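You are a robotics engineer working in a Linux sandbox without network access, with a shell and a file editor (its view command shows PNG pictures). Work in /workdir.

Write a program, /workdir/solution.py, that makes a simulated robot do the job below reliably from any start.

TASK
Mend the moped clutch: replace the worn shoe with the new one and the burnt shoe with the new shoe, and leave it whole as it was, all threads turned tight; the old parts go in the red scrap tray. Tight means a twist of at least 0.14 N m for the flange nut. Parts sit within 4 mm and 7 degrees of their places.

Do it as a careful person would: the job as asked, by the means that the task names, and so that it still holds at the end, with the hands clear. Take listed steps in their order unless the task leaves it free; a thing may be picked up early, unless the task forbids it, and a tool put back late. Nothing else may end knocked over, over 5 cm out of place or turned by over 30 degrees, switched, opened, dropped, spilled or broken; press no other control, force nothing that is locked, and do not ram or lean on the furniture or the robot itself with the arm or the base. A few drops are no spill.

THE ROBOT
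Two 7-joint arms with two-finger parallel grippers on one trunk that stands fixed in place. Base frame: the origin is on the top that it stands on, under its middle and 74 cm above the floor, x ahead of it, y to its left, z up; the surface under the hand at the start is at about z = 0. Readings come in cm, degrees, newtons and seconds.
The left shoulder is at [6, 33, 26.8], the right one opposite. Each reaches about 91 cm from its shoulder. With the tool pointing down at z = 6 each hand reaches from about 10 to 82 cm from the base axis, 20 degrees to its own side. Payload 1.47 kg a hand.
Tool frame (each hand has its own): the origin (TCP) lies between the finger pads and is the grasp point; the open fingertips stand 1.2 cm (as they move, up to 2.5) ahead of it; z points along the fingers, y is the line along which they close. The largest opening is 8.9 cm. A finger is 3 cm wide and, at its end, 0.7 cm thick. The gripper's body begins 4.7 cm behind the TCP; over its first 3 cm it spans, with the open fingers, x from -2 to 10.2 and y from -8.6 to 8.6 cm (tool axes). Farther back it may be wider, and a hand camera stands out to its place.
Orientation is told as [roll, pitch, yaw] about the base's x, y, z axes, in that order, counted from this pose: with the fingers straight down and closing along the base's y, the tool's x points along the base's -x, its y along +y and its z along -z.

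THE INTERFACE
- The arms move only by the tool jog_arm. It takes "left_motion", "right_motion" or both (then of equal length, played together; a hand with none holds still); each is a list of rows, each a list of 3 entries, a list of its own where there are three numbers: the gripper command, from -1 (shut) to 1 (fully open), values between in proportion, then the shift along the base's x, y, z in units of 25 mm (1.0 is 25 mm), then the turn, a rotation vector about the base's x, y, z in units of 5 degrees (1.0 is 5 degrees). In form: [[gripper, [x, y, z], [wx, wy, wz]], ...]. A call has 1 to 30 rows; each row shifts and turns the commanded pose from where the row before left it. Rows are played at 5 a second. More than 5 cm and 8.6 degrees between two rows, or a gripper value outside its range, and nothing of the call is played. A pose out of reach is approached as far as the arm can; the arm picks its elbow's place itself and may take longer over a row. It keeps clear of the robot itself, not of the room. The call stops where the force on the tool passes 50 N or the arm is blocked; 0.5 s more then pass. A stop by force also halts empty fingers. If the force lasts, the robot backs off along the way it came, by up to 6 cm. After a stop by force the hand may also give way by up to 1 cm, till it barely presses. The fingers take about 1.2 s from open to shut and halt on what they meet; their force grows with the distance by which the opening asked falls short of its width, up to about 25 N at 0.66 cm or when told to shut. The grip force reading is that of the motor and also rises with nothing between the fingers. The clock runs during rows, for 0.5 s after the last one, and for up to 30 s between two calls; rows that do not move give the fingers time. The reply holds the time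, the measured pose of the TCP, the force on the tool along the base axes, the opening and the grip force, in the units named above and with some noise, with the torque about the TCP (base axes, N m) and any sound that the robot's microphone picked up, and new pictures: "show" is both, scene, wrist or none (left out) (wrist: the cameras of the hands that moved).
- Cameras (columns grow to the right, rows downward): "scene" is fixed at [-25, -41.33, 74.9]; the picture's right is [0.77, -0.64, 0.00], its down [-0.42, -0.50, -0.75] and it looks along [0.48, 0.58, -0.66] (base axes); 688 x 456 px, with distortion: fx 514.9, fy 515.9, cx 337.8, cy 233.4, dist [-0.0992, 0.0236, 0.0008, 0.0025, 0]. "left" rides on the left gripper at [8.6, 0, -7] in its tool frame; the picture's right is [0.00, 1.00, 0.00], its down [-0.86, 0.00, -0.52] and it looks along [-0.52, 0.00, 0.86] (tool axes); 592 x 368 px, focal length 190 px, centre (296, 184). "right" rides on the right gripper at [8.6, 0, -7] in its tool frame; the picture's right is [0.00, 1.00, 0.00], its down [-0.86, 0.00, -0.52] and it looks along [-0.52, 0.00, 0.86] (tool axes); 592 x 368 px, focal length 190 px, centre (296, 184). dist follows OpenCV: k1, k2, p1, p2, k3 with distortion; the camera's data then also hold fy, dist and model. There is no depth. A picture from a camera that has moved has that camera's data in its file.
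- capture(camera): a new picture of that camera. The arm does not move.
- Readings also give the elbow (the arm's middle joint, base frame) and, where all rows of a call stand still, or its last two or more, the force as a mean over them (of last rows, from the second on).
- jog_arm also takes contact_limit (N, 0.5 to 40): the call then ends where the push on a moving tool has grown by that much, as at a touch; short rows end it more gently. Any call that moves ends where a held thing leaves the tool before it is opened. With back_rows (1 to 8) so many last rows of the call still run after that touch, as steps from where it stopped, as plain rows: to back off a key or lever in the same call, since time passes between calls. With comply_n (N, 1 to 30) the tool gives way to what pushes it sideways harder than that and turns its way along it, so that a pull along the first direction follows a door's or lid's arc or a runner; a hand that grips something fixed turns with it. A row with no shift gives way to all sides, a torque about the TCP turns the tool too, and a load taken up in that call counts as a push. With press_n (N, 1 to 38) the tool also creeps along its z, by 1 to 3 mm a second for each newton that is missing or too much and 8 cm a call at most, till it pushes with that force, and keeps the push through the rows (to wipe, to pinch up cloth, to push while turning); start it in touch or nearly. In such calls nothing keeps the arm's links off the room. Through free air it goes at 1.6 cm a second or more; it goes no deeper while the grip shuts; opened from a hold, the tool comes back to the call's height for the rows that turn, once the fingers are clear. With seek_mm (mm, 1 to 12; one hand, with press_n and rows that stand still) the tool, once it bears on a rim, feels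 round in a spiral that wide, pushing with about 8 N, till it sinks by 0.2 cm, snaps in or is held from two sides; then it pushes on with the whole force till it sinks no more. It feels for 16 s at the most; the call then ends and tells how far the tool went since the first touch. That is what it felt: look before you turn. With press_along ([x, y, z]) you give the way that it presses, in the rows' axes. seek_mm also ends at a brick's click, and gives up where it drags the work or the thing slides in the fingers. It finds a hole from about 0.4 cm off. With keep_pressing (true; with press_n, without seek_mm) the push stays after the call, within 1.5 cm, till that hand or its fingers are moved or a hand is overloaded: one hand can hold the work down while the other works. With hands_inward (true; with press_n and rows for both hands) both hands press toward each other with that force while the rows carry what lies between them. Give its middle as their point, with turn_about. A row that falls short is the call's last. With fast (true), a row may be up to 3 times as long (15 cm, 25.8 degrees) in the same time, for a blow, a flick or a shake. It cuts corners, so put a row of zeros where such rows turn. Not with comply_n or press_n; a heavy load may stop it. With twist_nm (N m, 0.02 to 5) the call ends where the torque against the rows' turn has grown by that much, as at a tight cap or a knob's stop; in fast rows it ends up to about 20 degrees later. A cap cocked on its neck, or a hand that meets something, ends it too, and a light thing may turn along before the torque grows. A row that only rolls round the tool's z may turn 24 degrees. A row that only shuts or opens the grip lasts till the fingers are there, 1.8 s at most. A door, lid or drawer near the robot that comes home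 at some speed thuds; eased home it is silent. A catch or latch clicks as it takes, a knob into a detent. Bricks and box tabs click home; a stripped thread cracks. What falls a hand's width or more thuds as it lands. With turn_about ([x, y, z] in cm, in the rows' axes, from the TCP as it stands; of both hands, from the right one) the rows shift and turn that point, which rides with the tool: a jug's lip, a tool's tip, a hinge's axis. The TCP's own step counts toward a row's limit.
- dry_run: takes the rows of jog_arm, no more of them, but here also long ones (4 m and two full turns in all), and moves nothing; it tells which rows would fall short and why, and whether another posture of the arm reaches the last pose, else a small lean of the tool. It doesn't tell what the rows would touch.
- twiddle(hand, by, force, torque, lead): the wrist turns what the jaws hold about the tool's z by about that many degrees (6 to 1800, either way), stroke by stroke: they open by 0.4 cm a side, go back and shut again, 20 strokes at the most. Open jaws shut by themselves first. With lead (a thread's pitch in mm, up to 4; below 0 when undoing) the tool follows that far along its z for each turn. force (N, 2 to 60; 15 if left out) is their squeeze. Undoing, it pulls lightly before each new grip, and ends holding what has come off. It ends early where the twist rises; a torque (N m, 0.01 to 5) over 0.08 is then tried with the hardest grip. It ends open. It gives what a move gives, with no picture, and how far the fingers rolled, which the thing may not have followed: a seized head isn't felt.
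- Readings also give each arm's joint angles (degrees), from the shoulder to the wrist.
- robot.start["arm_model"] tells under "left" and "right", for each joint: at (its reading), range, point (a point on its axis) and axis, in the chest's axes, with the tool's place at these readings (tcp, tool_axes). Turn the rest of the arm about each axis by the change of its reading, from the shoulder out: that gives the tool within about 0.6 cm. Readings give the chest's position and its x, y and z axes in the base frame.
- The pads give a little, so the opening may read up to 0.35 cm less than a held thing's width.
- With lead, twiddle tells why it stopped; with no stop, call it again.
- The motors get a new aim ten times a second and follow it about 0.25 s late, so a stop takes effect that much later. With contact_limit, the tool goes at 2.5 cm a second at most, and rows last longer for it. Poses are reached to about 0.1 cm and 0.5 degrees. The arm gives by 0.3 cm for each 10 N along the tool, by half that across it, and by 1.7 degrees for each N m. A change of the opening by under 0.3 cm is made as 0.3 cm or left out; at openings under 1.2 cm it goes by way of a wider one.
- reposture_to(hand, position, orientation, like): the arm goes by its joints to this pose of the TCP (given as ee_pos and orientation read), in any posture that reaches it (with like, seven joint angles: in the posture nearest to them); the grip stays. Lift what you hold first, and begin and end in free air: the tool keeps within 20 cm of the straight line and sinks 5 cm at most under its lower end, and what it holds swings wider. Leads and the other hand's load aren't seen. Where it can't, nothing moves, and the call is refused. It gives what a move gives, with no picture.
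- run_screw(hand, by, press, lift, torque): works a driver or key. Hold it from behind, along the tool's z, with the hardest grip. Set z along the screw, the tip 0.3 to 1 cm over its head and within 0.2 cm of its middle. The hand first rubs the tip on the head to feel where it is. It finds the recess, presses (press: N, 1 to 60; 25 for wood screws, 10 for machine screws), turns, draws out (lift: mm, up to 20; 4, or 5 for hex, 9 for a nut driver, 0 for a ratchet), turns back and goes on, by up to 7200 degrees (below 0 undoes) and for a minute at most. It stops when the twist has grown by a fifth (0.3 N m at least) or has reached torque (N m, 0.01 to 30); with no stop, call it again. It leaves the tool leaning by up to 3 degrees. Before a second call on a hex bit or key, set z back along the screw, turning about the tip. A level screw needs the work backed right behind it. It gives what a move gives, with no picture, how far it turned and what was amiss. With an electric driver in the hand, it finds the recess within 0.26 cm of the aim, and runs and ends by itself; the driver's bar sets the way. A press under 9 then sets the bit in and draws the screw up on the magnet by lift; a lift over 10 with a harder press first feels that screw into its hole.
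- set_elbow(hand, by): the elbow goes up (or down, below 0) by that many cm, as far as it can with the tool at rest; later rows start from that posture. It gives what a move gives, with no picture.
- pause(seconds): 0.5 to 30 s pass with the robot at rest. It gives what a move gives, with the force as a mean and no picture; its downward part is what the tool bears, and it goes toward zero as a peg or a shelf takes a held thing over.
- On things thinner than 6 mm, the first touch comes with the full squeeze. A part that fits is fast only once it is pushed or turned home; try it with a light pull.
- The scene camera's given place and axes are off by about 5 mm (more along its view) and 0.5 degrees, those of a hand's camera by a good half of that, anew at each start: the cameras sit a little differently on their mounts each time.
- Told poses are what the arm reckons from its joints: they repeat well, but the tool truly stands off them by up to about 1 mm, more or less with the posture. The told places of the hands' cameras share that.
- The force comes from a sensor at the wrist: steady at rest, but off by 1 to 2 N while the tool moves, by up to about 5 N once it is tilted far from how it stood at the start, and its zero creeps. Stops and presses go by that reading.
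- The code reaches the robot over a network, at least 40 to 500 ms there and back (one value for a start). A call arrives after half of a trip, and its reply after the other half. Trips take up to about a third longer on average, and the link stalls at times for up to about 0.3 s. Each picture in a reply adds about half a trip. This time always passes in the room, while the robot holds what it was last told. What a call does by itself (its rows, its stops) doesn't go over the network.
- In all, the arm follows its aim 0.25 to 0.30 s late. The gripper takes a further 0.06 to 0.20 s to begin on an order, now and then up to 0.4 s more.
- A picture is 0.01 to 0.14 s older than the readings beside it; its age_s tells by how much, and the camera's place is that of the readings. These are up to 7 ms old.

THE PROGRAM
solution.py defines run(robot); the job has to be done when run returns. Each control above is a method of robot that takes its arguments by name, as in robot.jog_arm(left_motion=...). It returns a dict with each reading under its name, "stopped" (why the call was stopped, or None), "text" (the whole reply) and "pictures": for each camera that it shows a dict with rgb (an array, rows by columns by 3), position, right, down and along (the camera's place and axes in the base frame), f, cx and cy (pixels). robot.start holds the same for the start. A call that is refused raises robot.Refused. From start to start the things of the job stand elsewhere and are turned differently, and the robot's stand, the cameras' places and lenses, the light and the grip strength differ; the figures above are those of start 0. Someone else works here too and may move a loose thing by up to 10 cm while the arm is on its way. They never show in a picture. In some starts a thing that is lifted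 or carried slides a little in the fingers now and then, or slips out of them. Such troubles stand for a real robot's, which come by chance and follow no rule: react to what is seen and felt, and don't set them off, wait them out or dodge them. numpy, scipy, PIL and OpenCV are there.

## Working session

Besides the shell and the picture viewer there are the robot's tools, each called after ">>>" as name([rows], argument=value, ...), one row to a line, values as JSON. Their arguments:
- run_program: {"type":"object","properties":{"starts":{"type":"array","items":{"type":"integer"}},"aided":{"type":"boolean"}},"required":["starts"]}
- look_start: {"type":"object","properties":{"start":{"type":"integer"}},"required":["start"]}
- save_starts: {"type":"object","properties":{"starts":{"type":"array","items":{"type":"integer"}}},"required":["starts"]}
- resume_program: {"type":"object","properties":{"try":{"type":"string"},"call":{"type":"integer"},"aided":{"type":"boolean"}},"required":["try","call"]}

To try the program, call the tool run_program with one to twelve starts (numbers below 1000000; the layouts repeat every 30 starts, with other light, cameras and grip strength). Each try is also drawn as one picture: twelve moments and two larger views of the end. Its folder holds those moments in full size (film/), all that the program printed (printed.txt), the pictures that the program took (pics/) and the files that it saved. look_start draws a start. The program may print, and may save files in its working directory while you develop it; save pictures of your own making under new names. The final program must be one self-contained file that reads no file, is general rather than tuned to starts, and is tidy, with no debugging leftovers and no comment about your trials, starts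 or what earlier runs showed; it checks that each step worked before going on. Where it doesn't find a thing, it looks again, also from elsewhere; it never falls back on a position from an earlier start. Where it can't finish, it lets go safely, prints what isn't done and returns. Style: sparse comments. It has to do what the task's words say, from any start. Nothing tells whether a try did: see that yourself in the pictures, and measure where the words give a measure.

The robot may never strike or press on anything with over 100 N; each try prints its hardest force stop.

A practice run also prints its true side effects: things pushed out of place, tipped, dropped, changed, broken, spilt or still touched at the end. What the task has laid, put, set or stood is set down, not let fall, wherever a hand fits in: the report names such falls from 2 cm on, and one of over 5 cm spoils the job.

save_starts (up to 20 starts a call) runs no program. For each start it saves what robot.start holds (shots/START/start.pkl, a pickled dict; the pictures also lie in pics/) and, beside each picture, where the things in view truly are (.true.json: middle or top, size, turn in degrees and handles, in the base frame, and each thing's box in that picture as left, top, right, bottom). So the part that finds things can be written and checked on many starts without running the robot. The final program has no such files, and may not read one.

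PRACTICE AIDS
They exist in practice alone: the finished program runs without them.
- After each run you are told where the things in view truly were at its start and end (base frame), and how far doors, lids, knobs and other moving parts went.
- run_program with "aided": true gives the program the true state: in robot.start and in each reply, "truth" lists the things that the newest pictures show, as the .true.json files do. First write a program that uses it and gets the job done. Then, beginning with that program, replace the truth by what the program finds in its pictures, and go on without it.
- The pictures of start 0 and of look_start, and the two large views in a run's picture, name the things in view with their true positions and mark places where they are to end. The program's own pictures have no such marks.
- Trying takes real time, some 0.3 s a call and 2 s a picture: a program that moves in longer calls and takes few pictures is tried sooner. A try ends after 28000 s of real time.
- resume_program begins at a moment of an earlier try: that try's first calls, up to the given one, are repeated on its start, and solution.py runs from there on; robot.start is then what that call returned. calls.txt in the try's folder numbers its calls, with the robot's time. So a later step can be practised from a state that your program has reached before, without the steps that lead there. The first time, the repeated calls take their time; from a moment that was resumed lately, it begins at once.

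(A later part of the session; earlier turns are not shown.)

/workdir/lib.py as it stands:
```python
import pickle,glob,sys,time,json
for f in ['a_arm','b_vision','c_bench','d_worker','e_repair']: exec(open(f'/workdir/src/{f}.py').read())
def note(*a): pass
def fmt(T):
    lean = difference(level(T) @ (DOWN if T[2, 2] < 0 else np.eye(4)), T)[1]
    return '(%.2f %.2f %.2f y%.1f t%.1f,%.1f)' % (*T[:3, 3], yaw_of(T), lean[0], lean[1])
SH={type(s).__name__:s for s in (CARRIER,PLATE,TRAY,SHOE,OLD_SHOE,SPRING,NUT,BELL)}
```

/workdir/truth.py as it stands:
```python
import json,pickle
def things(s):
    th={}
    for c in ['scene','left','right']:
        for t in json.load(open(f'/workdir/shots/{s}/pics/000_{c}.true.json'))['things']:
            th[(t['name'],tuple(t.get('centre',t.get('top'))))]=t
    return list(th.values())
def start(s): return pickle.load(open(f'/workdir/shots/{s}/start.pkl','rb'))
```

View /workdir/v/floor537.png

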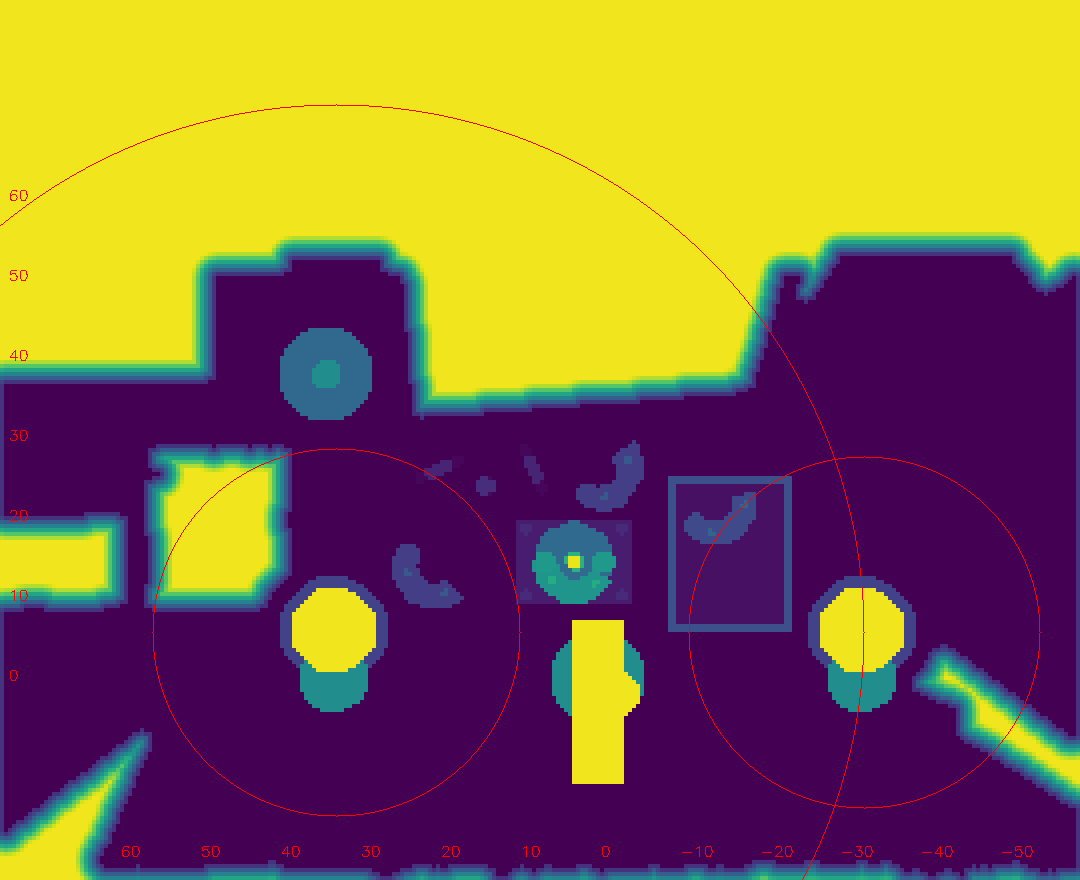

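```bash
cd /workdir && wc -l src/*.py && cat src/d_worker.py
```

```text
   342 src/a_arm.py
   476 src/b_vision.py
   158 src/c_bench.py
   565 src/d_worker.py
   101 src/dev.py
     8 src/dev0.py
   298 src/e_repair.py
    16 src/f_run.py
  1964 total


# ---------------------------------------------------------------- handling

BENCH, ROOMY = (-8, 56, -40, 50), np.array([30, 5])
AHEAD = pose(z=-3.2)
LOOKOUTS = [tool(26, 18, 30, 0, 31), tool(24, -6, 30, 0, 31), tool(36, -10, 29, 180), tool(36, 12, 29, 180),
            tool(33, 34, 29, 180), tool(28, 22, 29, 90), tool(16, 10, 29, 130), tool(28, -16, 29, 90)]
LEANS = [DOWN @ spin([roll, pitch, 0]) for roll in range(-52, 53, 13) for pitch in range(-65, 66, 5)]


class Worker:
    """Looks for parts and moves them with the left arm."""

    def __init__(self, robot):
        self.robot = robot
        self.arm = Arm(robot, 'left')
        self.camera_error = EYE
        self.parts, self.chance = [], np.random.default_rng(0)
        self.floor = self.plate = self.tray = self.held_by = None

    @property
    def load(self):
        return next((part for part in self.parts if part.holder is self.arm), None)

    def solids(self, but=()):
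        return [solid for part in self.parts if part not in but and part.holder not in but for solid in part.solids]

    def look(self):
        picture = self.robot.capture(camera='left')['pictures']['left']
        return View(picture, self.camera_error, self.arm.pose, self.arm.width)

    # ---- getting about

    def glide(self, goal, end=None):
        arm, leaning = self.arm, tilt_of(goal @ DOWN) > 35
        self.floor.update(self.solids(but=[arm]))
        with suppress(FellShort):
            for path in Route(arm, self.floor, self.load, goal).paths():
                low = max(T[2, 3] for T in path) < max(30, goal[2, 3], arm.z) + 2
                awkward = leaning and max(map(arm.strain, path)) > max(arm.strain(arm.aim), 20) + 10
                if low and not awkward and arm.reaches(path + ([] if end is None else line(goal, end))):
                    note('   path', len(path), ' '.join('%.0f' % T[2, 3] for T in path) if self.load else '')
                    (arm.lean_along if leaning else arm.follow)(path)
                    note('   at', fmt(arm.pose), arm.reading('joint angles').round())
                    return True
        return False

    def rise(self, z):
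        """Goes up to z at least; after the first few cm the tool also turns straight down."""
        arm = self.arm
        clear, top = raised(arm.aim, np.clip(z - arm.z, 0, 3)), at_height(level(arm.aim), max(arm.z, z)) @ DOWN
        with suppress(FellShort):
            arm.follow(line(arm.aim, clear) + line(clear, top))

    def straighten(self):
        """Brings the elbow upright again, at the nearest place that is easy for the arm."""
        arm = self.arm
        self.floor.update(self.solids(but=[arm]))
        if arm.mirrored(arm.aim):  # the shoulder unwinds on the way there only if the elbow hangs out
            arm.shift_elbow(min(47 - arm.reading('elbow')[2], -1))
        (reach, bearing), turn = arm.bearing(arm.aim), 180 + np.clip(arm.roll(arm.aim), -130, 130)
        stations = itertools.product([max(reach, 24), *range(24, 60, 2)], [bearing, *range(-85, 1, 5)])
        places = arm.fold(np.array([(*station, turn, 0, 0, 0, arm.z) for station in stations]))
        lifts = self.floor.lift(places, Route(arm, self.floor, self.load, arm.aim).points, np.full(len(places), 9), 3.3)
        easy = min(map(raised, places, np.maximum(lifts + 2, 0)),
                   key=lambda T: norm(difference(arm.aim, T)[0]) + arm.strain(T) + 99 * arm.mirrored(T))
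        note('   straighten', arm.mirrored(arm.aim), fmt(arm.pose), arm.reading('joint angles').round(), fmt(easy))
        with suppress(FellShort):
            if not arm.wrist_flipped and self.glide(easy) and not arm.mirrored(easy):
                return arm.reposture(easy, 35)
        note('   LAST RESORT')
        middle = arm.over(self.plate.pose, 30)
        if arm.swivel > 40 or not self.glide(middle):
            self.rise(28)
        arm.reposture(middle)

    def travel(self, goal, end=None):
        """Goes to goal over everything in the way; False if goal, or end after it, is out of reach."""
        if self.arm.swivel < (65 if self.load else 40) and self.glide(goal, end):
            return True
        if self.arm.swivel < 15:
            return False
        self.straighten()
        return self.glide(goal, end)

    def must_travel(self, goal):
        if not self.travel(goal):
            raise Mishap('there is no way to a place that the hand has to get to')

    def overviews(self):
        """Pictures of the whole bench from above."""
        arm = self.arm
        if self.floor and arm.swivel > 40:
            self.straighten()
        self.rise(30)
        if not self.load:
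            arm.opening = OPEN
        arm.reposture(LOOKOUTS[0])
        for lookout in LOOKOUTS:
            path = arm.sweep(lookout, 4.5)
            if arm.reaches(path):
                arm.follow(path)
                yield self.look()

    # ---- finding things

    def sightings(self, shape, views, area=BENCH, height=0., cell=.3):
        """Distinct poses at which the views show a shape, the surest first."""
        found = []
        for view in views:
            for score, T in spot(shape, view, area, height, cell):
                hiding = [apply(T, solid) for solid in shape.solids + shape.covers]
                fit = Fit([(shape, EYE)], [view], T, (.5, .5, 0, 0, 0, 6), hiding, (4, 3, 2, 1.5))
                if fit.good:
                    found.append((score * fit.share ** 2, fit.pose))
        ranked = [T for _, T in sorted(found, key=lambda sighting: -sighting[0])]
        return [T for k, T in enumerate(ranked) if all(apart(T, other) > shape.spacing / 2 for other in ranked[:k])]

    def refit(self, part, views, spread, reaches=(6, 4, 2.5, 1.5)):
        """Corrects the pose of a part that is about where it is thought to be."""
        fit = Fit([(part.shape, EYE)], views, part.pose, spread, self.solids(), reaches)
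        note('refit', part.name, fit, part.pose)
        if fit.good:
            part.place(fit.pose, part.holder)
        return fit.good

    def sight_clutch(self):
        """Takes a picture and sets the clutch where it is for the arm's present posture."""
        view = self.look()
        self.refit(self.plate, [view], (.1, .1, .07, 0, 0, .1))
        return view

    def sight_load(self, view):
        """Finds how the held part sits in the fingers."""
        part, pinch = self.load, self.arm.pose @ pose(z=1.7)
        shape, held = part.shape, inv(pinch) @ part.pose

        def fitted(offset):
            solids = [apply(pinch @ offset, solid) for solid in shape.solids]
            return Fit([(shape, offset)], [view], pinch, shape.play, solids, (10, 7, 4, 2.5, 1.5)), offset

        fit, offset = fitted(held)
        if not fit.good:
            slides = map(nudge, itertools.product((0, .6, -.6), [0], (0, .5, 1.1), [0], (0, 10, -10), [0]))
            fit, offset = max((fitted(slide @ held @ turn) for slide in slides for turn in shape.turns),
                              key=lambda option: option[0].good * option[0].share * option[0].count)
        note('held', part.name, fit, pinch, fmt(inv(held) @ offset))
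        if fit.good:
            part.place(fit.pose @ offset, self.arm)
        return fit.good

    def recognise(self, part, view, reach):
        """Looks in one picture for a loose part within reach of where it was."""
        shape, was = part.shape, part.pose
        if self.refit(part, [view], (.4, .4, .03, 0, 0, 4)):
            return True
        x, y = was[:2, 3]
        twins = [other.pose for other in self.parts if other.shape is shape and other is not part]
        area = np.r_[np.clip([x - reach, x + reach], *BENCH[:2]), np.clip([y - reach, y + reach], *BENCH[2:])]
        for T in self.sightings(shape, [view], area):
            if all(apart(T, twin) > shape.spacing / 2 for twin in twins):
                part.lay(T, was)
                note('   moved', part.name, fmt(was), fmt(part.pose))
                return True
        return False

    def search(self, part):
        if not any(self.recognise(part, view, 99) for view in self.overviews()):
            raise Mishap(f'the {part.name} is not to be seen')

    def circle(self, T, height, rolls, back=0.):
        """Pictures of a place from several sides; if too few can be had, also from where the arm has more room."""
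        arm, views, (x, y) = self.arm, [], ROOMY - T[:2, 3]
        self.floor.update(self.solids(but=[arm]))
        for aside in polar(np.array([0, 7, 14]), np.degrees(np.arctan2(y, x))):
            if len(views) < len(rolls) / 2:
                stations = [arm.over(pose(*aside) @ T, height, roll, 23) @ pose(x=back) for roll in rolls]
                free = [station for station in stations if self.floor.room(apply(station, hand_points(OPEN))) > 0]
                views += [self.look() for station in free if self.travel(station)]
        return views

    def evidence(self, part, view):
        """For each of the part's hues, how much each pixel speaks for that hue of the part being there."""
        others = [other for other in self.parts if other is not part]
        known, unknown = view.cover(self.solids(but=[part]) + ROBOT), self.floor.unknown(view)
        ends = view.cover([apply(self.tray.pose, end) for end in TRAY.ends]) & ~view.fingers
        bare, images = ~known & ~unknown, []
        for hue in part.shape.hues:
            alike = view.cover([s for other in others if hue in other.shape.hues for s in other.solids] + ROBOT, 2)
            has = cv2.morphologyEx(view.colours[hue], cv2.MORPH_CLOSE, np.ones((4, 4), np.uint8))
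            has = np.maximum(has, .8 * bare * (1 - view.colours['mat']))
            sure = np.where(alike | unknown, .05, 1)
            if hue in PLATE.hues:
                above = [s for other in others if other is not self.plate for s in other.solids]
                plate = view.cover([apply(self.plate.pose, oblong(4.9, 6.7, .8))], 0) & ~view.cover(above)
                tops = view.cover([solid[solid[:, 2] > solid[:, 2].max() - .1] for solid in above], -1)
                has, sure = np.where(plate, has * view.unlike(plate), has), np.where(plate | tops, 1, sure)
            if hue in ('plain', 'brass') and ends.any():
                sure = np.where(ends, sure * view.darker(ends), sure)
            images.append(np.where(view.fingers, 0, has * sure - (1 - has) * np.where(bare, 1, .5)).astype(np.float32))
        return images

    def rested(self, shape, T):
        """A pose near T at which a shape lies still on the bare mat, or T where it leans on something."""
        up = max(shape.rests, key=lambda up: up @ T[2, :3])
        turn = np.degrees(np.cross(T[:3, :3] @ up, [0, 0, 1]))
        middle, body = apply(T, shape.middle), apply(T, shape.points)
        level_pose = pose(*middle) @ spin(turn) @ pose(*-middle) @ T
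        level_pose = raised(level_pose, -apply(level_pose, shape.points)[:, 2].min())
        moved = abs(apply(level_pose, shape.points) - body)[:, 2].max()
        return level_pose if moved < (.35 if self.floor.under(body, 1).any() else .8) else T

    def examine(self, part, views, reach):
        """Finds how a fallen part lies within reach of where it is thought to be, and how sure that is."""
        shape = part.shape
        self.floor.update(self.solids(but=[part]))
        evidence, found = [self.evidence(part, view) for view in views], []
        for tilt in (0, 90, 180):
            guess, score = match_outline(shape, views, evidence, part.pose, reach, self.floor, tilt)
            for T in (self.rested(shape, guess @ alike) for alike in shape.lookalikes):
                fit = Fit([(shape, EYE)], views, T, (.3, .3, .3, 5, 5, 5), self.solids(but=[part]), (4, 3, 2, 1.5))
                T = self.rested(shape, fit.pose) if fit.good else T
                doubts = (fit.share < .6 and abs(T[2, 2]) > .9) + sum(T[2, :3] @ was[2, :3] > .7 for was in part.missed_at)
                found.append((score + .5 * max(fit.share - .55, 0) * fit.good - .08 * doubts, score, T))
        _, score, T = max(found, key=lambda option: option[0])
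        return T, score

    def unhidden(self, part, views):
        """The views in which nothing stands before a part, or all of them if those are too few."""
        self.floor.update(self.solids(but=[part]))
        middle = apply(part.pose, part.shape.middle)
        clear = [view for view in views if self.floor.room(np.linspace(middle, view.camera[:3, 3], 30)[2:]) >= 0]
        return clear if len(clear) > 1 else views

    def catch_up(self, part, views):
        """Finds the large loose parts again, which may have been moved, so that they are not taken for the part."""
        for other in self.parts:
            if other.upright and other.shape in (SHOE, BELL) and other.shape is not part.shape:
                any(self.recognise(other, view, 10) for view in views)

    def locate(self, part):
        """Finds a part that may have fallen anywhere: near where it was, about the clutch, or on the whole bench."""
        was, sides, found = at_height(level(part.pose), 0), (130, 45, -45, -130), []
        self.rise(19)
        self.arm.opening = OPEN
        for centre, pictures, reach in ((was, partial(self.circle, was, 19, sides), 22),
                                        (self.plate.pose, partial(self.circle, self.plate.pose, 17, sides, 4), 10),
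                                        (was, self.overviews, 45)):
            part.place(centre)
            views = list(pictures())
            self.catch_up(part, views)
            T, score = self.examine(part, views, reach) if len(views) > 1 else (was, 0)
            part.place(T)
            if score > 0 and (not part.upright or part.shape in (NUT, SPRING) or score < .3):
                body = apply(T, part.shape.points)
                views = self.circle(pose(*body.mean(0)), max(body[:, 2].max() + 7, 13), range(-130, 131, 52), 3)
                T, score = self.examine(part, self.unhidden(part, views), 3) if len(views) > 2 else (T, score / 2)
            found.append((score, T))
            if score > .3:
                break
        score, T = max(found, key=lambda option: option[0])
        part.place(T if score > .1 else was)
        if score <= .1:
            raise Mishap(f'the {part.name} is not to be seen')
        if part.upright:
            part.lay(T, was)

    # ---- picking up and putting down

    def approach(self, part, grips, rise):
        """Brings the hand to rise before the best of the grips that can be had, and returns that grip, if any."""
        arm, options = self.arm, []
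        self.floor.update(self.solids(but=[part, part.holder or part]))
        for grip in grips:
            T = part.pose @ grip.pose
            room, strain = self.floor.room(apply(T, grip.hand)), arm.strain(T)
< truncated lines 288-318 >
    def leans(self):
        """The leans of the tool that the arm can take over the mat."""
        places = [pose(*self.arm.shoulder + polar(32, -45)[:2], 4, yaw) for yaw in range(0, 360, 15)]
        return np.array([lean for lean in LEANS if min(self.arm.strain(T @ lean) for T in places) < 11])

    def righted(self, shape, grip, hand, most=66):
        """The pose on the mat, about the origin, that is nearest to upright with the tool leaning by less than most."""
        if tilt_of(grip @ DOWN) < min(most, 30) and apply(grip, hand)[:, 2].min() > -.2:
            return EYE
        poses = self.leans @ inv(grip)
        bottom = (poses[:, 2, :3] @ shape.points.T).min(1) + poses[:, 2, 3]
        gap = np.maximum(bottom - (self.leans[:, 2, :3] @ hand.T).min(1), 0)
        lean = np.degrees(np.arccos(np.clip(-self.leans[:, 2, 2], -1, 1)))
        slope = np.maximum(abs(poses[:, 2, 0]), abs(self.leans[:, 2, 1]))
        tilt = np.arccos(np.clip(poses[:, 2, 2], -1, 1))
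        unfit = np.sum([gap > np.where(tilt < .7, *shape.falls), lean > most, slope > shape.slope], 0)
        if shape.rolls:
            from_rest = np.arccos(np.clip(poses[:, 2, :3] @ shape.rests.T, -1, 1))
            tilt = np.arccos(shape.rests[from_rest.argmin(1), 2].clip(-1, 1)) + 2.4 * from_rest.min(1)
        k = np.argmin(tilt + .1 * gap + 9 * unfit)
        return pose(*-apply(poses[k], shape.points).mean(0)[:2], gap[k] - bottom[k]) @ poses[k]

    def odd_grips(self, part):
        """Grips for a part that lies anyhow, those that let it be turned upright being the cheaper."""
        (skin, normals), T = part.shape.skin, part.pose
        middle, skin = skin.mean(0), skin[normals[:, 2] > -.9]
        on_pad = [*itertools.product((1.1, .7, .4), (0, .7, -.7)), (.3, 1.22), (.3, -1.22)]
        for (point, axis, width), side, lean, (depth, off) in itertools.product(
                part.shape.pinches, (1, -1), (0, 15, -15, 28, -28, 45, -45), on_pad):
            x, y, z = side * T[:3, :3] @ axis
            if abs(z) < .65:
                opening = max(width + 1.4, 2.2)
                hand = tool(*apply(T, point), np.degrees(np.arctan2(-x, y))) @ spin([np.degrees(np.arcsin(-z)), 0, 0])
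                hand = hand @ spin([0, lean, 0]) @ pose(x=off, z=depth - fingertip(width))
                along, across, ahead = apply(inv(hand) @ T, skin).T
                struck = (abs(along) < 1.6) & (ahead < fingertip(width)) & (abs(abs(across) - opening / 2 - 1) < 1.2)
                if not struck.any() and ahead.min() > -4 and self.floor.room(apply(hand, hand_points(width))) >= 0:
                    grip = Grip(inv(T) @ hand, width, opening)
                    tilt = tilt_of(self.righted(part.shape, grip.pose, grip.hand))
                    grip.cost = (.2 * abs(lean) + 35 * abs(z) - 12 * depth + 4 * abs(off) + 2 * norm(middle - point)
                                 + .3 * tilt + 12 * (tilt > 39) + 12 * (tilt > 105) + 35 * (tilt > max(39, tilt_of(T) - 40)))
                    yield grip

    def drag(self, part):
        """Moves a part that leaves no room for the fingers into the open, from behind or else by pressing on it."""
        skin, tip, strokes = apply(part.pose, part.shape.skin[0][:400]), fingertip(0), {}
        top = skin[np.argmax(skin[:, 2] - .5 * norm(skin[:, :2] - skin.mean(0)[:2], axis=1))]
        fingers = np.vstack([finger_points(0, side) for side in (1, -1)])
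        for way in ring(1, n=12):
            cost = 30 * self.floor.crowding(skin, 3.5 * way) + self.chance.uniform(0, 20)
            for back, yaw, lean in itertools.product((0, 1.3, 2, 3, 4), range(0, 360, 30), (0, 15, -15, 30, -30)):
                hand = tool(*top - back * way - [0, 0, .6 * (back > 0)], yaw, lean) @ pose(1.3 * np.sign(lean), 0, -tip)
                along, across, ahead = apply(inv(hand), skin).T
                struck = (abs(along) < 1.6) & (ahead < tip) & (abs(across) < .8 + .7 * np.minimum(tip - ahead, 2))
                in_line = (abs(np.cross(way, skin - top)[:, 2]) < .7) & (skin[:, 2] > top[2] - .5)
                if not back or ((top - skin[in_line]) @ way > back - 2.5).any() and not struck.any():
                    shift = (3.5 + (back > 0)) * way
                    crowding = self.floor.crowding(apply(hand, fingers), shift)
                    touch = Grip(inv(part.pose) @ hand, 0, 0, cost + 60 * crowding + .5 * abs(lean) + 30 * (back == 0))
                    strokes[touch] = shift, back == 0
        arm, touch = self.arm, self.approach(part, strokes, 5)
        if not touch:
            raise Mishap(f'the {part.name} is out of reach')
        goal, (shift, pressing) = part.pose @ touch.pose, strokes[touch]
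        arm.follow(line(arm.aim, raised(goal, 1.5), .8), contact_limit=4)
        arm.lower(raised(goal, -.8 * pressing), 2)
        options = dict(press_n=3, press_along=[0, 0, -1]) if pressing else dict(contact_limit=8)
        arm.play(line(arm.aim, pose(*shift) @ arm.aim, .25), **options)
        note('dragged', part.name, shift, pressing, fmt(goal), fmt(arm.pose), arm.reply['stopped'])
        arm.go(raised(arm.aim, 3), .6)

    def make_room(self, part):
        """Takes away a loose part that is in the way of the fingers, or else moves the part itself."""
        body = apply(part.pose, part.shape.points)
        for other in self.parts:
            if other is not part and other.upright and other.shape.grips:
                if cdist(body, apply(other.pose, other.shape.points)).min() < 2.5:
                    grip = self.approach(other, other.shape.grips, 6.5)
                    if grip and self.refit(other, [self.look()], (.4, .4, .03, 0, 0, 4)) and self.grasp(other, grip):
                        self.draw(other)
                        return self.park(other)
        self.drag(part)

    def pick(self, part):
        """Picks a loose part up, if possible with its own grip."""
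        for _ in range(10):
            grip, was = part.upright and self.approach(part, part.shape.grips, 6.5), part.pose
            if grip and self.recognise(part, self.look(), 13):
                shift, rotation = difference(was @ grip.pose, part.pose @ grip.pose)
                if norm(shift) < 1.2 and norm(rotation) < 10 and self.grasp(part, grip):
                    return
                if len(part.missed_at) < 2:
                    continue
            elif grip:
                part.missed_at.append(was)
            else:
                self.floor.update(self.solids(but=[part]))
                grip = self.approach(part, list(self.odd_grips(part)), 5)
                if not grip:
                    self.make_room(part)
                elif self.grasp(part, grip):
                    return self.draw(part)
            self.locate(part)
        raise Mishap(f'the {part.name} could not be picked up')

    def reach_for(self, part, grips, rise):
        """Hovers over a part on the clutch and takes a close look."""
        part.grip = self.approach(part, grips, rise)
        if not part.grip:
            raise Mishap(f'the {part.name} is out of reach')
        self.refit(part, [self.sight_clutch()], (.1, .1, .03, 0, 0, 2), (3, 2, 1.5))

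    def draw(self, part):
        """Lifts the held part straight off what it lies on."""
        rise = part.shape.rise + .5 if apart(part.pose, self.plate.pose) < 6 else 2
        if self.arm.follow(line(self.arm.aim, raised(self.arm.aim, rise), .35), contact_limit=20):
            self.release(part, part.pose)
            raise Mishap(f'the {part.name} is stuck')

    def lift_off(self, part):
        for _ in range(3):
            self.reach_for(part, part.shape.grips[:part.shape.seated_grips], 6)
            if self.grasp(part, part.grip):
                return self.draw(part)
        raise Mishap(f'the {part.name} could not be gripped')

    def fetch(self, part):
        """Gets the part in hand from wherever it is."""
        if part.holder is self.plate:
            self.lift_off(part)
        elif part is not self.load:
            self.pick(part)

    def release(self, part, T, holder=None):
        part.place(T, holder)
        self.arm.grip(self.held_by.opening)
        with suppress(FellShort):
            self.arm.follow(line(self.arm.aim, raised(self.arm.aim @ pose(z=-2.5), .5), .6))

    def let_go(self):
        """After a slip: lowers what may still hang in the fingers, and finds the part."""
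        arm, part = self.arm, self.load
        part.place(part.pose)
        width = arm.grip(0)
        if width > .15:
            arm.lower(at_height(arm.aim, 3), 3, .4)
            arm.grip(min(width + 1.5, OPEN))
        self.locate(part)

    def set_down(self, part, place, tries):
        """Lowers the held part till it stands; False if it meets something too early. Later tries allow for a slide."""
        arm, hover = self.arm, self.arm.aim
        goal = place @ inv(part.offset)
        if arm.follow(line(arm.aim, raised(goal, min(1.2 + .7 * tries, 3.2)), .4), contact_limit=4):
            arm.go(hover)
            return False
        if tilt_of(place) < 3:
            arm.lower(raised(goal, -.8), 2.5, .18)
        else:  # the force reading wanders while the tool leans far
            arm.lower(raised(goal, -.1), 7, .18)
        note('set down', part.name, arm.z - goal[2, 3], fmt(part.pose), fmt(arm.pose))
        self.release(part, pose(*part.pose[:2, 3] - place[:2, 3]) @ place)
        return True

    def carry(self, part, *rankings):
        """Carries the held part over the first place in the rankings that is in reach, and returns that place."""
        for places in rankings:
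            within = (T for T in places if self.arm.strain(T @ inv(part.offset)) < 12)
            for place in itertools.islice(within, 16):
                goal = place @ inv(part.offset)
                if self.travel(raised(goal, 3.5), goal):
                    return place
        raise Mishap(f'there is no place for the {part.name}')

    def places(self, part, rest):
        """Places on free mat for the held part to rest at, the best first, with room for the hand to take it again."""
        arm, floor, hand, upright, ranked = self.arm, self.floor, rest @ inv(part.offset), tilt_of(rest) < 3, []
        own = part.grip or part.shape.grips[0]
        points = np.vstack([apply(rest, part.shape.points), apply(hand, self.held_by.hand),
                            part.shape.points, apply(own.pose, hand_points(own.opening))]) + [0, 0, .05]
        for x, y in itertools.product(range(10, 52, 2), range(-36, 44, 2)):
            reach, from_other_arm = arm.bearing(pose(x, y))[0], arm.bearing(pose(x, -y))[0]
            if 23 < reach < 66 and from_other_arm > 22 and floor.room(np.array([[x, y, 0.]])) == 4:
                cost = .3 * apart(pose(x, y), self.plate.pose)
                if not upright:
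                    cramped = (floor.under(ring(10.5, centre=(x, y, 0)), 2) > 7).mean()
                    cost = 60 * cramped + .3 * abs(reach - 42) + 3 * max(30 - from_other_arm, 0) + self.chance.uniform(0, 8)
                for turn in range(-180, 180, 30 if upright else 15):
                    T = pose(x, y, 0, yaw_of(arm.pose) - yaw_of(hand) + turn)
                    room = floor.room(apply(T, points))
                    if room > 0:
                        ranked.append((cost + 30 / room + (abs(turn) / 90 if upright else self.chance.uniform(0, 4)), T))
        for _, T in sorted(ranked, key=lambda option: option[0]):
            if not upright or arm.strain(T @ own.pose) < 4:
                yield T @ rest

    def park(self, part):
        """Sets the held part down on free mat, as near to upright as may be."""
        rests = [self.righted(part.shape, inv(part.offset), self.held_by.hand, most) for most in (66, 61, 56, 50, 15)]
        taken = []
        for tries in range(4):
            self.floor.update(self.solids(but=[self.arm]) + taken)
            place = self.carry(part, *(self.places(part, rest) for rest in rests))
            if self.set_down(part, place, tries):
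                if self.held_by not in part.shape.grips:
                    self.locate(part)
                elif not part.upright:
                    part.place(at_height(level(part.pose), 0))
                return
            taken += [apply(place, prism(ring(6), 0, 3))]
        raise Mishap(f'the {part.name} could not be set down')

    def insert(self, part, seat):
        """Lowers the held part onto its seat on the clutch; True if it has gone home."""
        arm, shape = self.arm, part.shape
        self.must_travel(raised(self.plate.pose @ seat @ inv(part.offset), shape.rise + 1.2))
        for tries, miss in enumerate([np.zeros(3)] * 2 + list(ring(.13, n=4))):
            if not self.sight_load(self.sight_clutch()):
                break
            goal, spiral = pose(*miss) @ self.plate.pose @ seat @ inv(part.offset), shape.spirals[tries > 0]
            arm.settle(raised(goal, shape.rise))
            note('insert', part.name, fmt(goal), fmt(arm.pose))
            arm.lower(raised(goal, -.25), shape.push, .15 if shape.rise < 3 else .25)
            note('   down', arm.z - goal[2, 3], fmt(arm.pose), arm.reading('wrist_force'), arm.reading('moment'))
            if spiral and arm.z > goal[2, 3] + shape.home / 2:
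                arm.play([arm.aim] * 2, press_n=shape.push, press_along=[0, 0, -1], seek_mm=spiral)
                note('   sought', arm.z - goal[2, 3], fmt(arm.pose), arm.reply['stopped'])
            if arm.z < goal[2, 3] + shape.home:
                return True
            arm.follow(line(arm.aim, raised(goal, shape.rise + .4), .5))
        return False

    def bring_home(self, part, seat):
        """Ends with the part held on its seat; if the grip is of no use, it is set down and gripped anew."""
        for _ in range(8):
            self.fetch(part)
            if self.held_by is part.grip and self.insert(part, seat):
                return
            self.park(part)
        raise Mishap(f'the {part.name} does not go into its place')

    def sits(self, part, seat, turn=5.):
        """Checks from two sides that a part lies on its seat, and notes where it is."""
        views = self.circle(self.plate.pose, 16, (45, -45))
        if not views:
            raise Mishap('the clutch is not to be seen')
        self.refit(self.plate, views, (.1, .1, .07, 0, 0, .1))
        seen = self.refit(part, views, (.15, .15, .3, 4, 4, 3))
        error = inv(seat) @ part.offset
        note('sits', part.name, fmt(error))
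        if not seen or error[2, 3] > .4 or tilt_of(error) > 5 + 7 * (part.shape is SPRING):
            self.locate(part)
            return False
        part.offset = at_height(level(part.offset), seat[2, 3])
        self.refit(part, views, (.1, .1, .03, 0, 0, 2), (3, 2, 1.5))
        note('     ', part.name, fmt(inv(seat) @ part.offset))
        return apart(seat, part.offset) < .3 and abs(wrap(yaw_of(part.offset) - yaw_of(seat))) < turn
```

```bash
cd /workdir && cat q1.py && cat final.sh && cat mk3.sh && ls old
```

```text
exec(open('/workdir/lib.py').read())
import base64, zlib
from truth import start
SHAPES = dict(CARRIER=CARRIER, PLATE=PLATE, TRAY=TRAY, SHOE=SHOE, OLD_SHOE=OLD_SHOE, SPRING=SPRING, NUT=NUT, BELL=BELL)
def load_state(f):
    d = pickle.loads(zlib.decompress(base64.b64decode(open(f).read().split('\n')[1])))
    class R: pass
    R.start = start(27); job = Repair(R)
    for name, shape, offset, seat, grip, _ in d['parts']:
        p = job.add(name, SHAPES[shape], offset); p.seat = seat; p.grip = None if grip is None else p.shape.grips[grip]
    for p, row in zip(job.parts, d['parts']): p.holder = job.arm if row[5] == 'arm' else None if row[5] is None else job.parts[row[5]]
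    for n, (kind, v) in d['rest'].items(): setattr(job, n, job.parts[v] if kind == 'part' else [job.parts[i] for i in v] if kind == 'parts' else v)
    job.floor = Floor.__new__(Floor); job.floor.hills = d['hills'].astype(np.float32); job.floor.update(job.solids())
    return job
def set_arm(job, T):
    job.arm.reply = dict(job.arm.reply); job.arm.reply['left_ee_pos'] = T[:3, 3].tolist(); job.arm.reply['left_orientation'] = angles_of(T).tolist(); job.arm.aim = T
def draw(job, name):
    h = job.floor.layers[0]; im = cv2.applyColorMap((np.clip(h, 0, 10) * 25).astype(np.uint8), cv2.COLORMAP_VIRIDIS)
    im = cv2.resize(im[::-1, ::-1], None, fx=4, fy=4, interpolation=cv2.INTER_NEAREST)
    def px(x, y): return int((270 - (y + 60) / .5) * 4), int((220 - (x + 25) / .5) * 4)
    for x in range(0, 70, 10): cv2.putText(im, str(x), px(x, 74), 0, .5, (0, 0, 255), 1)
    for y in range(-50, 70, 10): cv2.putText(im, str(y), px(-22, y), 0, .5, (0, 0, 255), 1)
    for r in (23, 66): cv2.circle(im, px(6, 33), r * 8, (0, 0, 255))
    cv2.circle(im, px(6, -33), 22 * 8, (0, 0, 255))
    cv2.imwrite(name, im)
if __name__ == '__main__':
    job = load_state('runs/079_start537/state07.txt')
    job.springs[1].place(pose(34, -26, 0, 175))
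    shoe = job.new[0]; shoe.grip = job.old[0].grip
    print([(p.name, fmt(p.pose)) for p in job.parts])
    # middle (22.2, 9.1), turned -27, leaning on the plate
    T = pose(22.2, 9.1, .45, -27 + 90 - 95) ; 
    for yaw in range(0, 360, 5):
        pass
    other = job.new[1]; mid = (SHOE.points.min(0) + SHOE.points.max(0)) / 2
    print('other', fmt(other.pose), apply(other.pose, mid))
    draw(job, 'v/floor537.png')
#!/bin/bash
cd /workdir; cat src/a_arm.py src/b_vision.py src/c_bench.py src/d_worker.py src/e_repair.py src/f_run.py | grep -v '^ *note(' > solution.py
python -c "import ast;ast.parse(open('/workdir/solution.py').read())"; grep -n "note(\|fmt(" solution.py; wc -l solution.py
#!/bin/bash
# usage: mk3.sh last [run_folder state_number]
cd /workdir; cat src/a_arm.py src/b_vision.py src/c_bench.py src/d_worker.py src/e_repair.py src/dev.py > solution.py
echo "LAST = $1" >> solution.py
if [ -n "$2" ]; then f=runs/$2/state$(printf %02d $3).txt; echo "STATE = '$(tail -1 $f)'" >> solution.py; echo "resume $2 at call $(head -1 $f)"; else echo "STATE = None" >> solution.py; fi
python -c "import ast;ast.parse(open('/workdir/solution.py').read())"; python -m pyflakes solution.py 2>/dev/null
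exit 0
final_1.py
final_2.py
final_3.py
final_4.py
probe_last.py
src_v1
src_v10
src_v11
src_v11b
src_v12
src_v2
src_v3
src_v4
src_v5
src_v6
src_v7
src_v8
src_v9
```

```bash
cd /workdir && ./final.sh && cmp solution.py old/final_4.py && sed -n 280,322p src/d_worker.py && cat src/c_bench.py
```

```text
1826 solution.py
                options.append((grip.cost + strain + doubt + 20 * (grip is not part.grip) + 14 / (room + .25), grip))
        for _, grip in sorted(options, key=lambda option: option[0])[:30]:
            T, arm.opening = part.pose @ grip.pose, grip.opening
            if self.travel(raised(T @ AHEAD, rise - 3.2), T):
                note('approach', part.name, _, len(options), grip.width, fmt(T))
                return grip
        return None

    def grasp(self, part, grip):
        """Goes down over the part and shuts the fingers; backs off if it is not between them."""
        arm, hover, goal = self.arm, self.arm.aim, part.pose @ grip.pose
        above = at_height(goal @ AHEAD, arm.z)
        arm.follow(line(arm.aim, above) + line(above, goal @ AHEAD, .5), contact_limit=5)
        arm.settle(goal @ AHEAD, .07)
        arm.lower(goal, 4, .35)
        offset, short = inv(arm.pose) @ part.pose, arm.z - goal[2, 3]
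        shut = grip.width - 1 if grip.width > 4 else 0  # from a wide opening the fingertips would dig into the mat
        if short < .4 and abs(arm.grip(shut) - grip.width) < .6 and arm.width > .1:
            arm.held_width, part.holder, part.offset, self.held_by = arm.width, arm, offset, grip
            part.missed_at = []
            note('gripped', part.name, arm.width, short, arm.reading('wrist_force'))
            return True
        note('missed', part.name, arm.width, short)
        part.missed_at.append(part.pose)
        arm.grip(grip.opening)
        arm.follow(line(arm.aim, arm.aim @ AHEAD, .8) + line(arm.aim @ AHEAD, hover))
        return False

    @cached_property
    def leans(self):
        """The leans of the tool that the arm can take over the mat."""
        places = [pose(*self.arm.shoulder + polar(32, -45)[:2], 4, yaw) for yaw in range(0, 360, 15)]
        return np.array([lean for lean in LEANS if min(self.arm.strain(T @ lean) for T in places) < 11])

    def righted(self, shape, grip, hand, most=66):
        """The pose on the mat, about the origin, that is nearest to upright with the tool leaning by less than most."""
        if tilt_of(grip @ DOWN) < min(most, 30) and apply(grip, hand)[:, 2].min() > -.2:
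            return EYE
        poses = self.leans @ inv(grip)
        bottom = (poses[:, 2, :3] @ shape.points.T).min(1) + poses[:, 2, 3]
        gap = np.maximum(bottom - (self.leans[:, 2, :3] @ hand.T).min(1), 0)
        lean = np.degrees(np.arccos(np.clip(-self.leans[:, 2, 2], -1, 1)))
        slope = np.maximum(abs(poses[:, 2, 0]), abs(self.leans[:, 2, 1]))


# ---------------------------------------------------------------- the bench

class Part:
    """A thing and where it is: on the bench, or riding on a holder (the clutch, the tray or the arm)."""

    def __init__(self, name, shape, offset, holder=None):
        self.name, self.shape, self.offset, self.holder = name, shape, offset, holder
        self.seat, self.grip, self.missed_at = offset, None, []

    @property
    def pose(self):
        return self.holder.pose @ self.offset if self.holder else self.offset

    @property
    def solids(self):
        T = self.pose
        return [apply(T, solid) for solid in self.shape.solids]

    @property
    def upright(self):
        """Whether it lies the right way up on the bare mat."""
        return not self.holder and self.offset[2, 3] < .2 and tilt_of(self.offset) < 3

    def place(self, T, holder=None):
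        self.offset, self.holder = inv(holder.pose) @ T if holder else T, holder

    def lay(self, T, was):
        """Places it upright at T, in the one of its like-looking turns that is nearest to how it was."""
        self.place(pose(*T[:3, 3], yaw_of(was) + wrap(yaw_of(T) - yaw_of(was), self.shape.period)))


ROBOT = [prism(ring(5.6), 0, 5), prism(oblong(10, 2.8) - [3, 0, 0], 0, 10.5), prism(ring(3, centre=(-2, -2, 0)), 0, 40),
         *[prism(ring(radius, centre=(x, y, 0)), 0, top)
           for y in (33, -33) for x, radius, top in ((6, 6.6, 2), (6, 5, 40), (0, 4, 5))]]


class Floor:
    """Heights over the bench. What is neither bare mat nor a known solid counts as a steep hill."""
    cell, corner, cells = .5, np.array([-25., -60., 0]), (220, 270)
    margins = [0, .5, 1, 1.5, 2, 3, 4]

    def __init__(self, views, solids):
        grid = np.dstack([*np.indices(self.cells) * self.cell, np.zeros(self.cells)]) + self.corner
        bare = np.max([view.sample(view.colours['mat'], grid) for view in views], 0) > .5
        known = cv2.dilate(self.stamped(np.zeros(self.cells, np.float32), solids), self.disc(2)) > 0
        unknown = cv2.morphologyEx((~bare & ~known).astype(np.uint8), cv2.MORPH_OPEN, self.disc(1))
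        unknown[[0, -1]] = unknown[:, [0, -1]] = 1
        self.hills = 3 * self.cell * cv2.distanceTransform(unknown, cv2.DIST_L2, 5)
        self.update(solids)

    def disc(self, radius):
        return cv2.getStructuringElement(cv2.MORPH_ELLIPSE, (2 * round(radius / self.cell) + 1,) * 2)

    def index(self, points):
        cells = np.round((points[..., :2] - self.corner[:2]) / self.cell).astype(np.int32)
        return np.clip(cells, 0, np.array(self.cells, np.int32) - 1)

    def stamped(self, heights, solids):
        for solid in solids + ROBOT:
            layer = np.zeros_like(heights)
            cv2.fillConvexPoly(layer, cv2.convexHull(self.index(solid)[:, ::-1].copy()), float(solid[:, 2].max()))
            heights = np.maximum(heights, layer)
        return heights

    def update(self, solids):
        heights = self.stamped(self.hills, solids)
        self.layers = np.array([cv2.dilate(heights, self.disc(margin)) for margin in self.margins])

    def hill(self, points):
        cells = self.index(points)
        return self.hills[cells[..., 0], cells[..., 1]]

    def unknown(self, view):
        """Mask of the pixels that look at a hill."""
        return np.any([self.hill(view.ground(z)) > z for z in (0, 2, 4, 6, 9)], 0)

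    def under(self, points, margin):
        """The greatest height near each point; margin counts through the margins."""
        cells = self.index(points)
        return self.layers[margin, cells[..., 0], cells[..., 1]]

    def room(self, points):
        """How far points stay sideways from anything higher, up to 4 cm; -1 if they meet something."""
        clear = (self.under(points, slice(None)) < points[:, 2] + .1).all(1)
        return self.margins[clear.sum() - 1] if clear[0] else -1

    def crowding(self, points, shift):
        """Grows with what points would meet while they shift, and with what stands round them at the end."""
        met = sum(np.clip(self.under(points + shift * part, 0) - points[:, 2], 0, 1).mean() for part in (.25, .5, .75, 1))
        return 5 * met + np.clip(self.under(points + shift, slice(None)) - points[:, 2], 0, 1).mean()

    def lift(self, poses, points, from_end, lowest):
        """How far each pose has to rise for its points to pass over everything, more closely near a way's ends."""
        moved = points @ poses[:, :3, :3].transpose(0, 2, 1) + poses[:, None, :3, 3]
        care = np.minimum(from_end, 3)[:, None]
        ground = self.under(moved, care.astype(int)) + 1 + .2 * care
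        return (np.maximum(ground, np.minimum(lowest, 4 * from_end[:, None])) - moved[..., 2]).max(1)


class Route:
    """Ways from where the arm is to a goal. With a load they keep low and over bare mat, where a fall does no harm."""

    def __init__(self, arm, floor, load, goal):
        self.arm, self.floor, self.load = arm, floor, load
        self.ends = np.array([arm.unfold(arm.aim), arm.unfold(goal)])
        points = [hand_points(arm.width), finger_points(arm.opening or 1, 1), finger_points(arm.opening or 1, -1)]
        self.points = np.vstack(points + ([apply(load.offset, load.shape.points)] if load else []))

    def from_end(self, way):
        return np.min([distance + angle / 8 for distance, angle in (Arm.spans(way, end) for end in self.ends)], 0)

    def heights(self, way):
        """The least height of the tool at each station."""
        return way[:, 6] + self.floor.lift(self.arm.fold(way), self.points, self.from_end(way), 3.3 if self.load else 5.5)

    def detour(self):
        """The best way through a lattice of reaches, bearings and stages of the wrist's turn."""
        stages = np.linspace(*self.ends, 2 + int(norm(np.diff(self.ends[:, 2:6], axis=0)) / 15))
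        reaches = np.union1d(self.ends[:, 0], np.arange(20, 70, 2))
        bearings = np.union1d(self.ends[:, 1], np.arange(-120, 40, 3))
        lattice = np.tile(stages[:, None, None], (1, len(reaches), len(bearings), 1))
        lattice[..., 0], lattice[..., 1] = reaches[:, None], bearings
        shape, stations = lattice.shape[:3], lattice.reshape(-1, 7)
        heights = np.concatenate([self.heights(layer.reshape(-1, 7)) for layer in lattice])
        excess = heights - heights.min() if self.load else .15 * np.maximum(heights - self.ends[:, 6].max(), 0)
        toll = 1 + excess + .4 * excess ** 2 + .5 * np.maximum(23 - stations[:, 0], 0)
        numbers = np.pad(np.arange(len(stations)).reshape(shape), 1, constant_values=-1)
        onward = np.array([np.roll(numbers, move, (0, 1, 2))[1:-1, 1:-1, 1:-1].ravel()
                           for move in itertools.product((0, -1), (-1, 0, 1), (-1, 0, 1)) if any(move)])
        here, there = np.nonzero(onward >= 0)[1], onward[onward >= 0]
        distance, angle = Arm.spans(stations[here], stations[there])
        cost = (np.hypot(distance, angle / 4) + .5 * abs(heights[here] - heights[there])) * (toll[here] + toll[there])
        first, last = (np.ravel_multi_index((stage, reaches.searchsorted(end[0]), bearings.searchsorted(end[1])), shape)
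                       for stage, end in zip((0, shape[0] - 1), self.ends))
        _, before = csgraph.dijkstra(csr_matrix((cost + 1e-6, (here, there)), (len(stations),) * 2), indices=first,
                                     return_predecessors=True)
        chain = [last]
        while chain[0] != first:
            chain.insert(0, before[chain[0]])
        return stations[chain]

    def path(self, way):
        """Poses along a way, with its corners rounded, at heights that clear everything."""
        way = self.arm.pace(way, .6, 3)
        way[1:-1] = gaussian_filter1d(way, 1.2, 0, mode='nearest')[1:-1]
        heights = np.maximum(self.heights(way), 0 if self.load else np.linspace(*self.ends[:, 6], len(way)))
        heights[[0, -1]] = self.ends[:, 6]
        rows = np.arange(len(way))
        way[:, 6] = (heights - .8 * np.maximum(abs(rows - rows[:, None]) - 1, 0)).max(1)
        way = np.vstack([self.ends[0], way, self.ends[1]])
        steps = np.minimum(1.2 + .5 * self.from_end(way[1:]), 2.5 if self.load else 4)
        return list(self.arm.fold(self.arm.pace(way, steps))[1:])

    def paths(self):
        yield self.path(self.detour())
        yield self.path(self.ends)
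```

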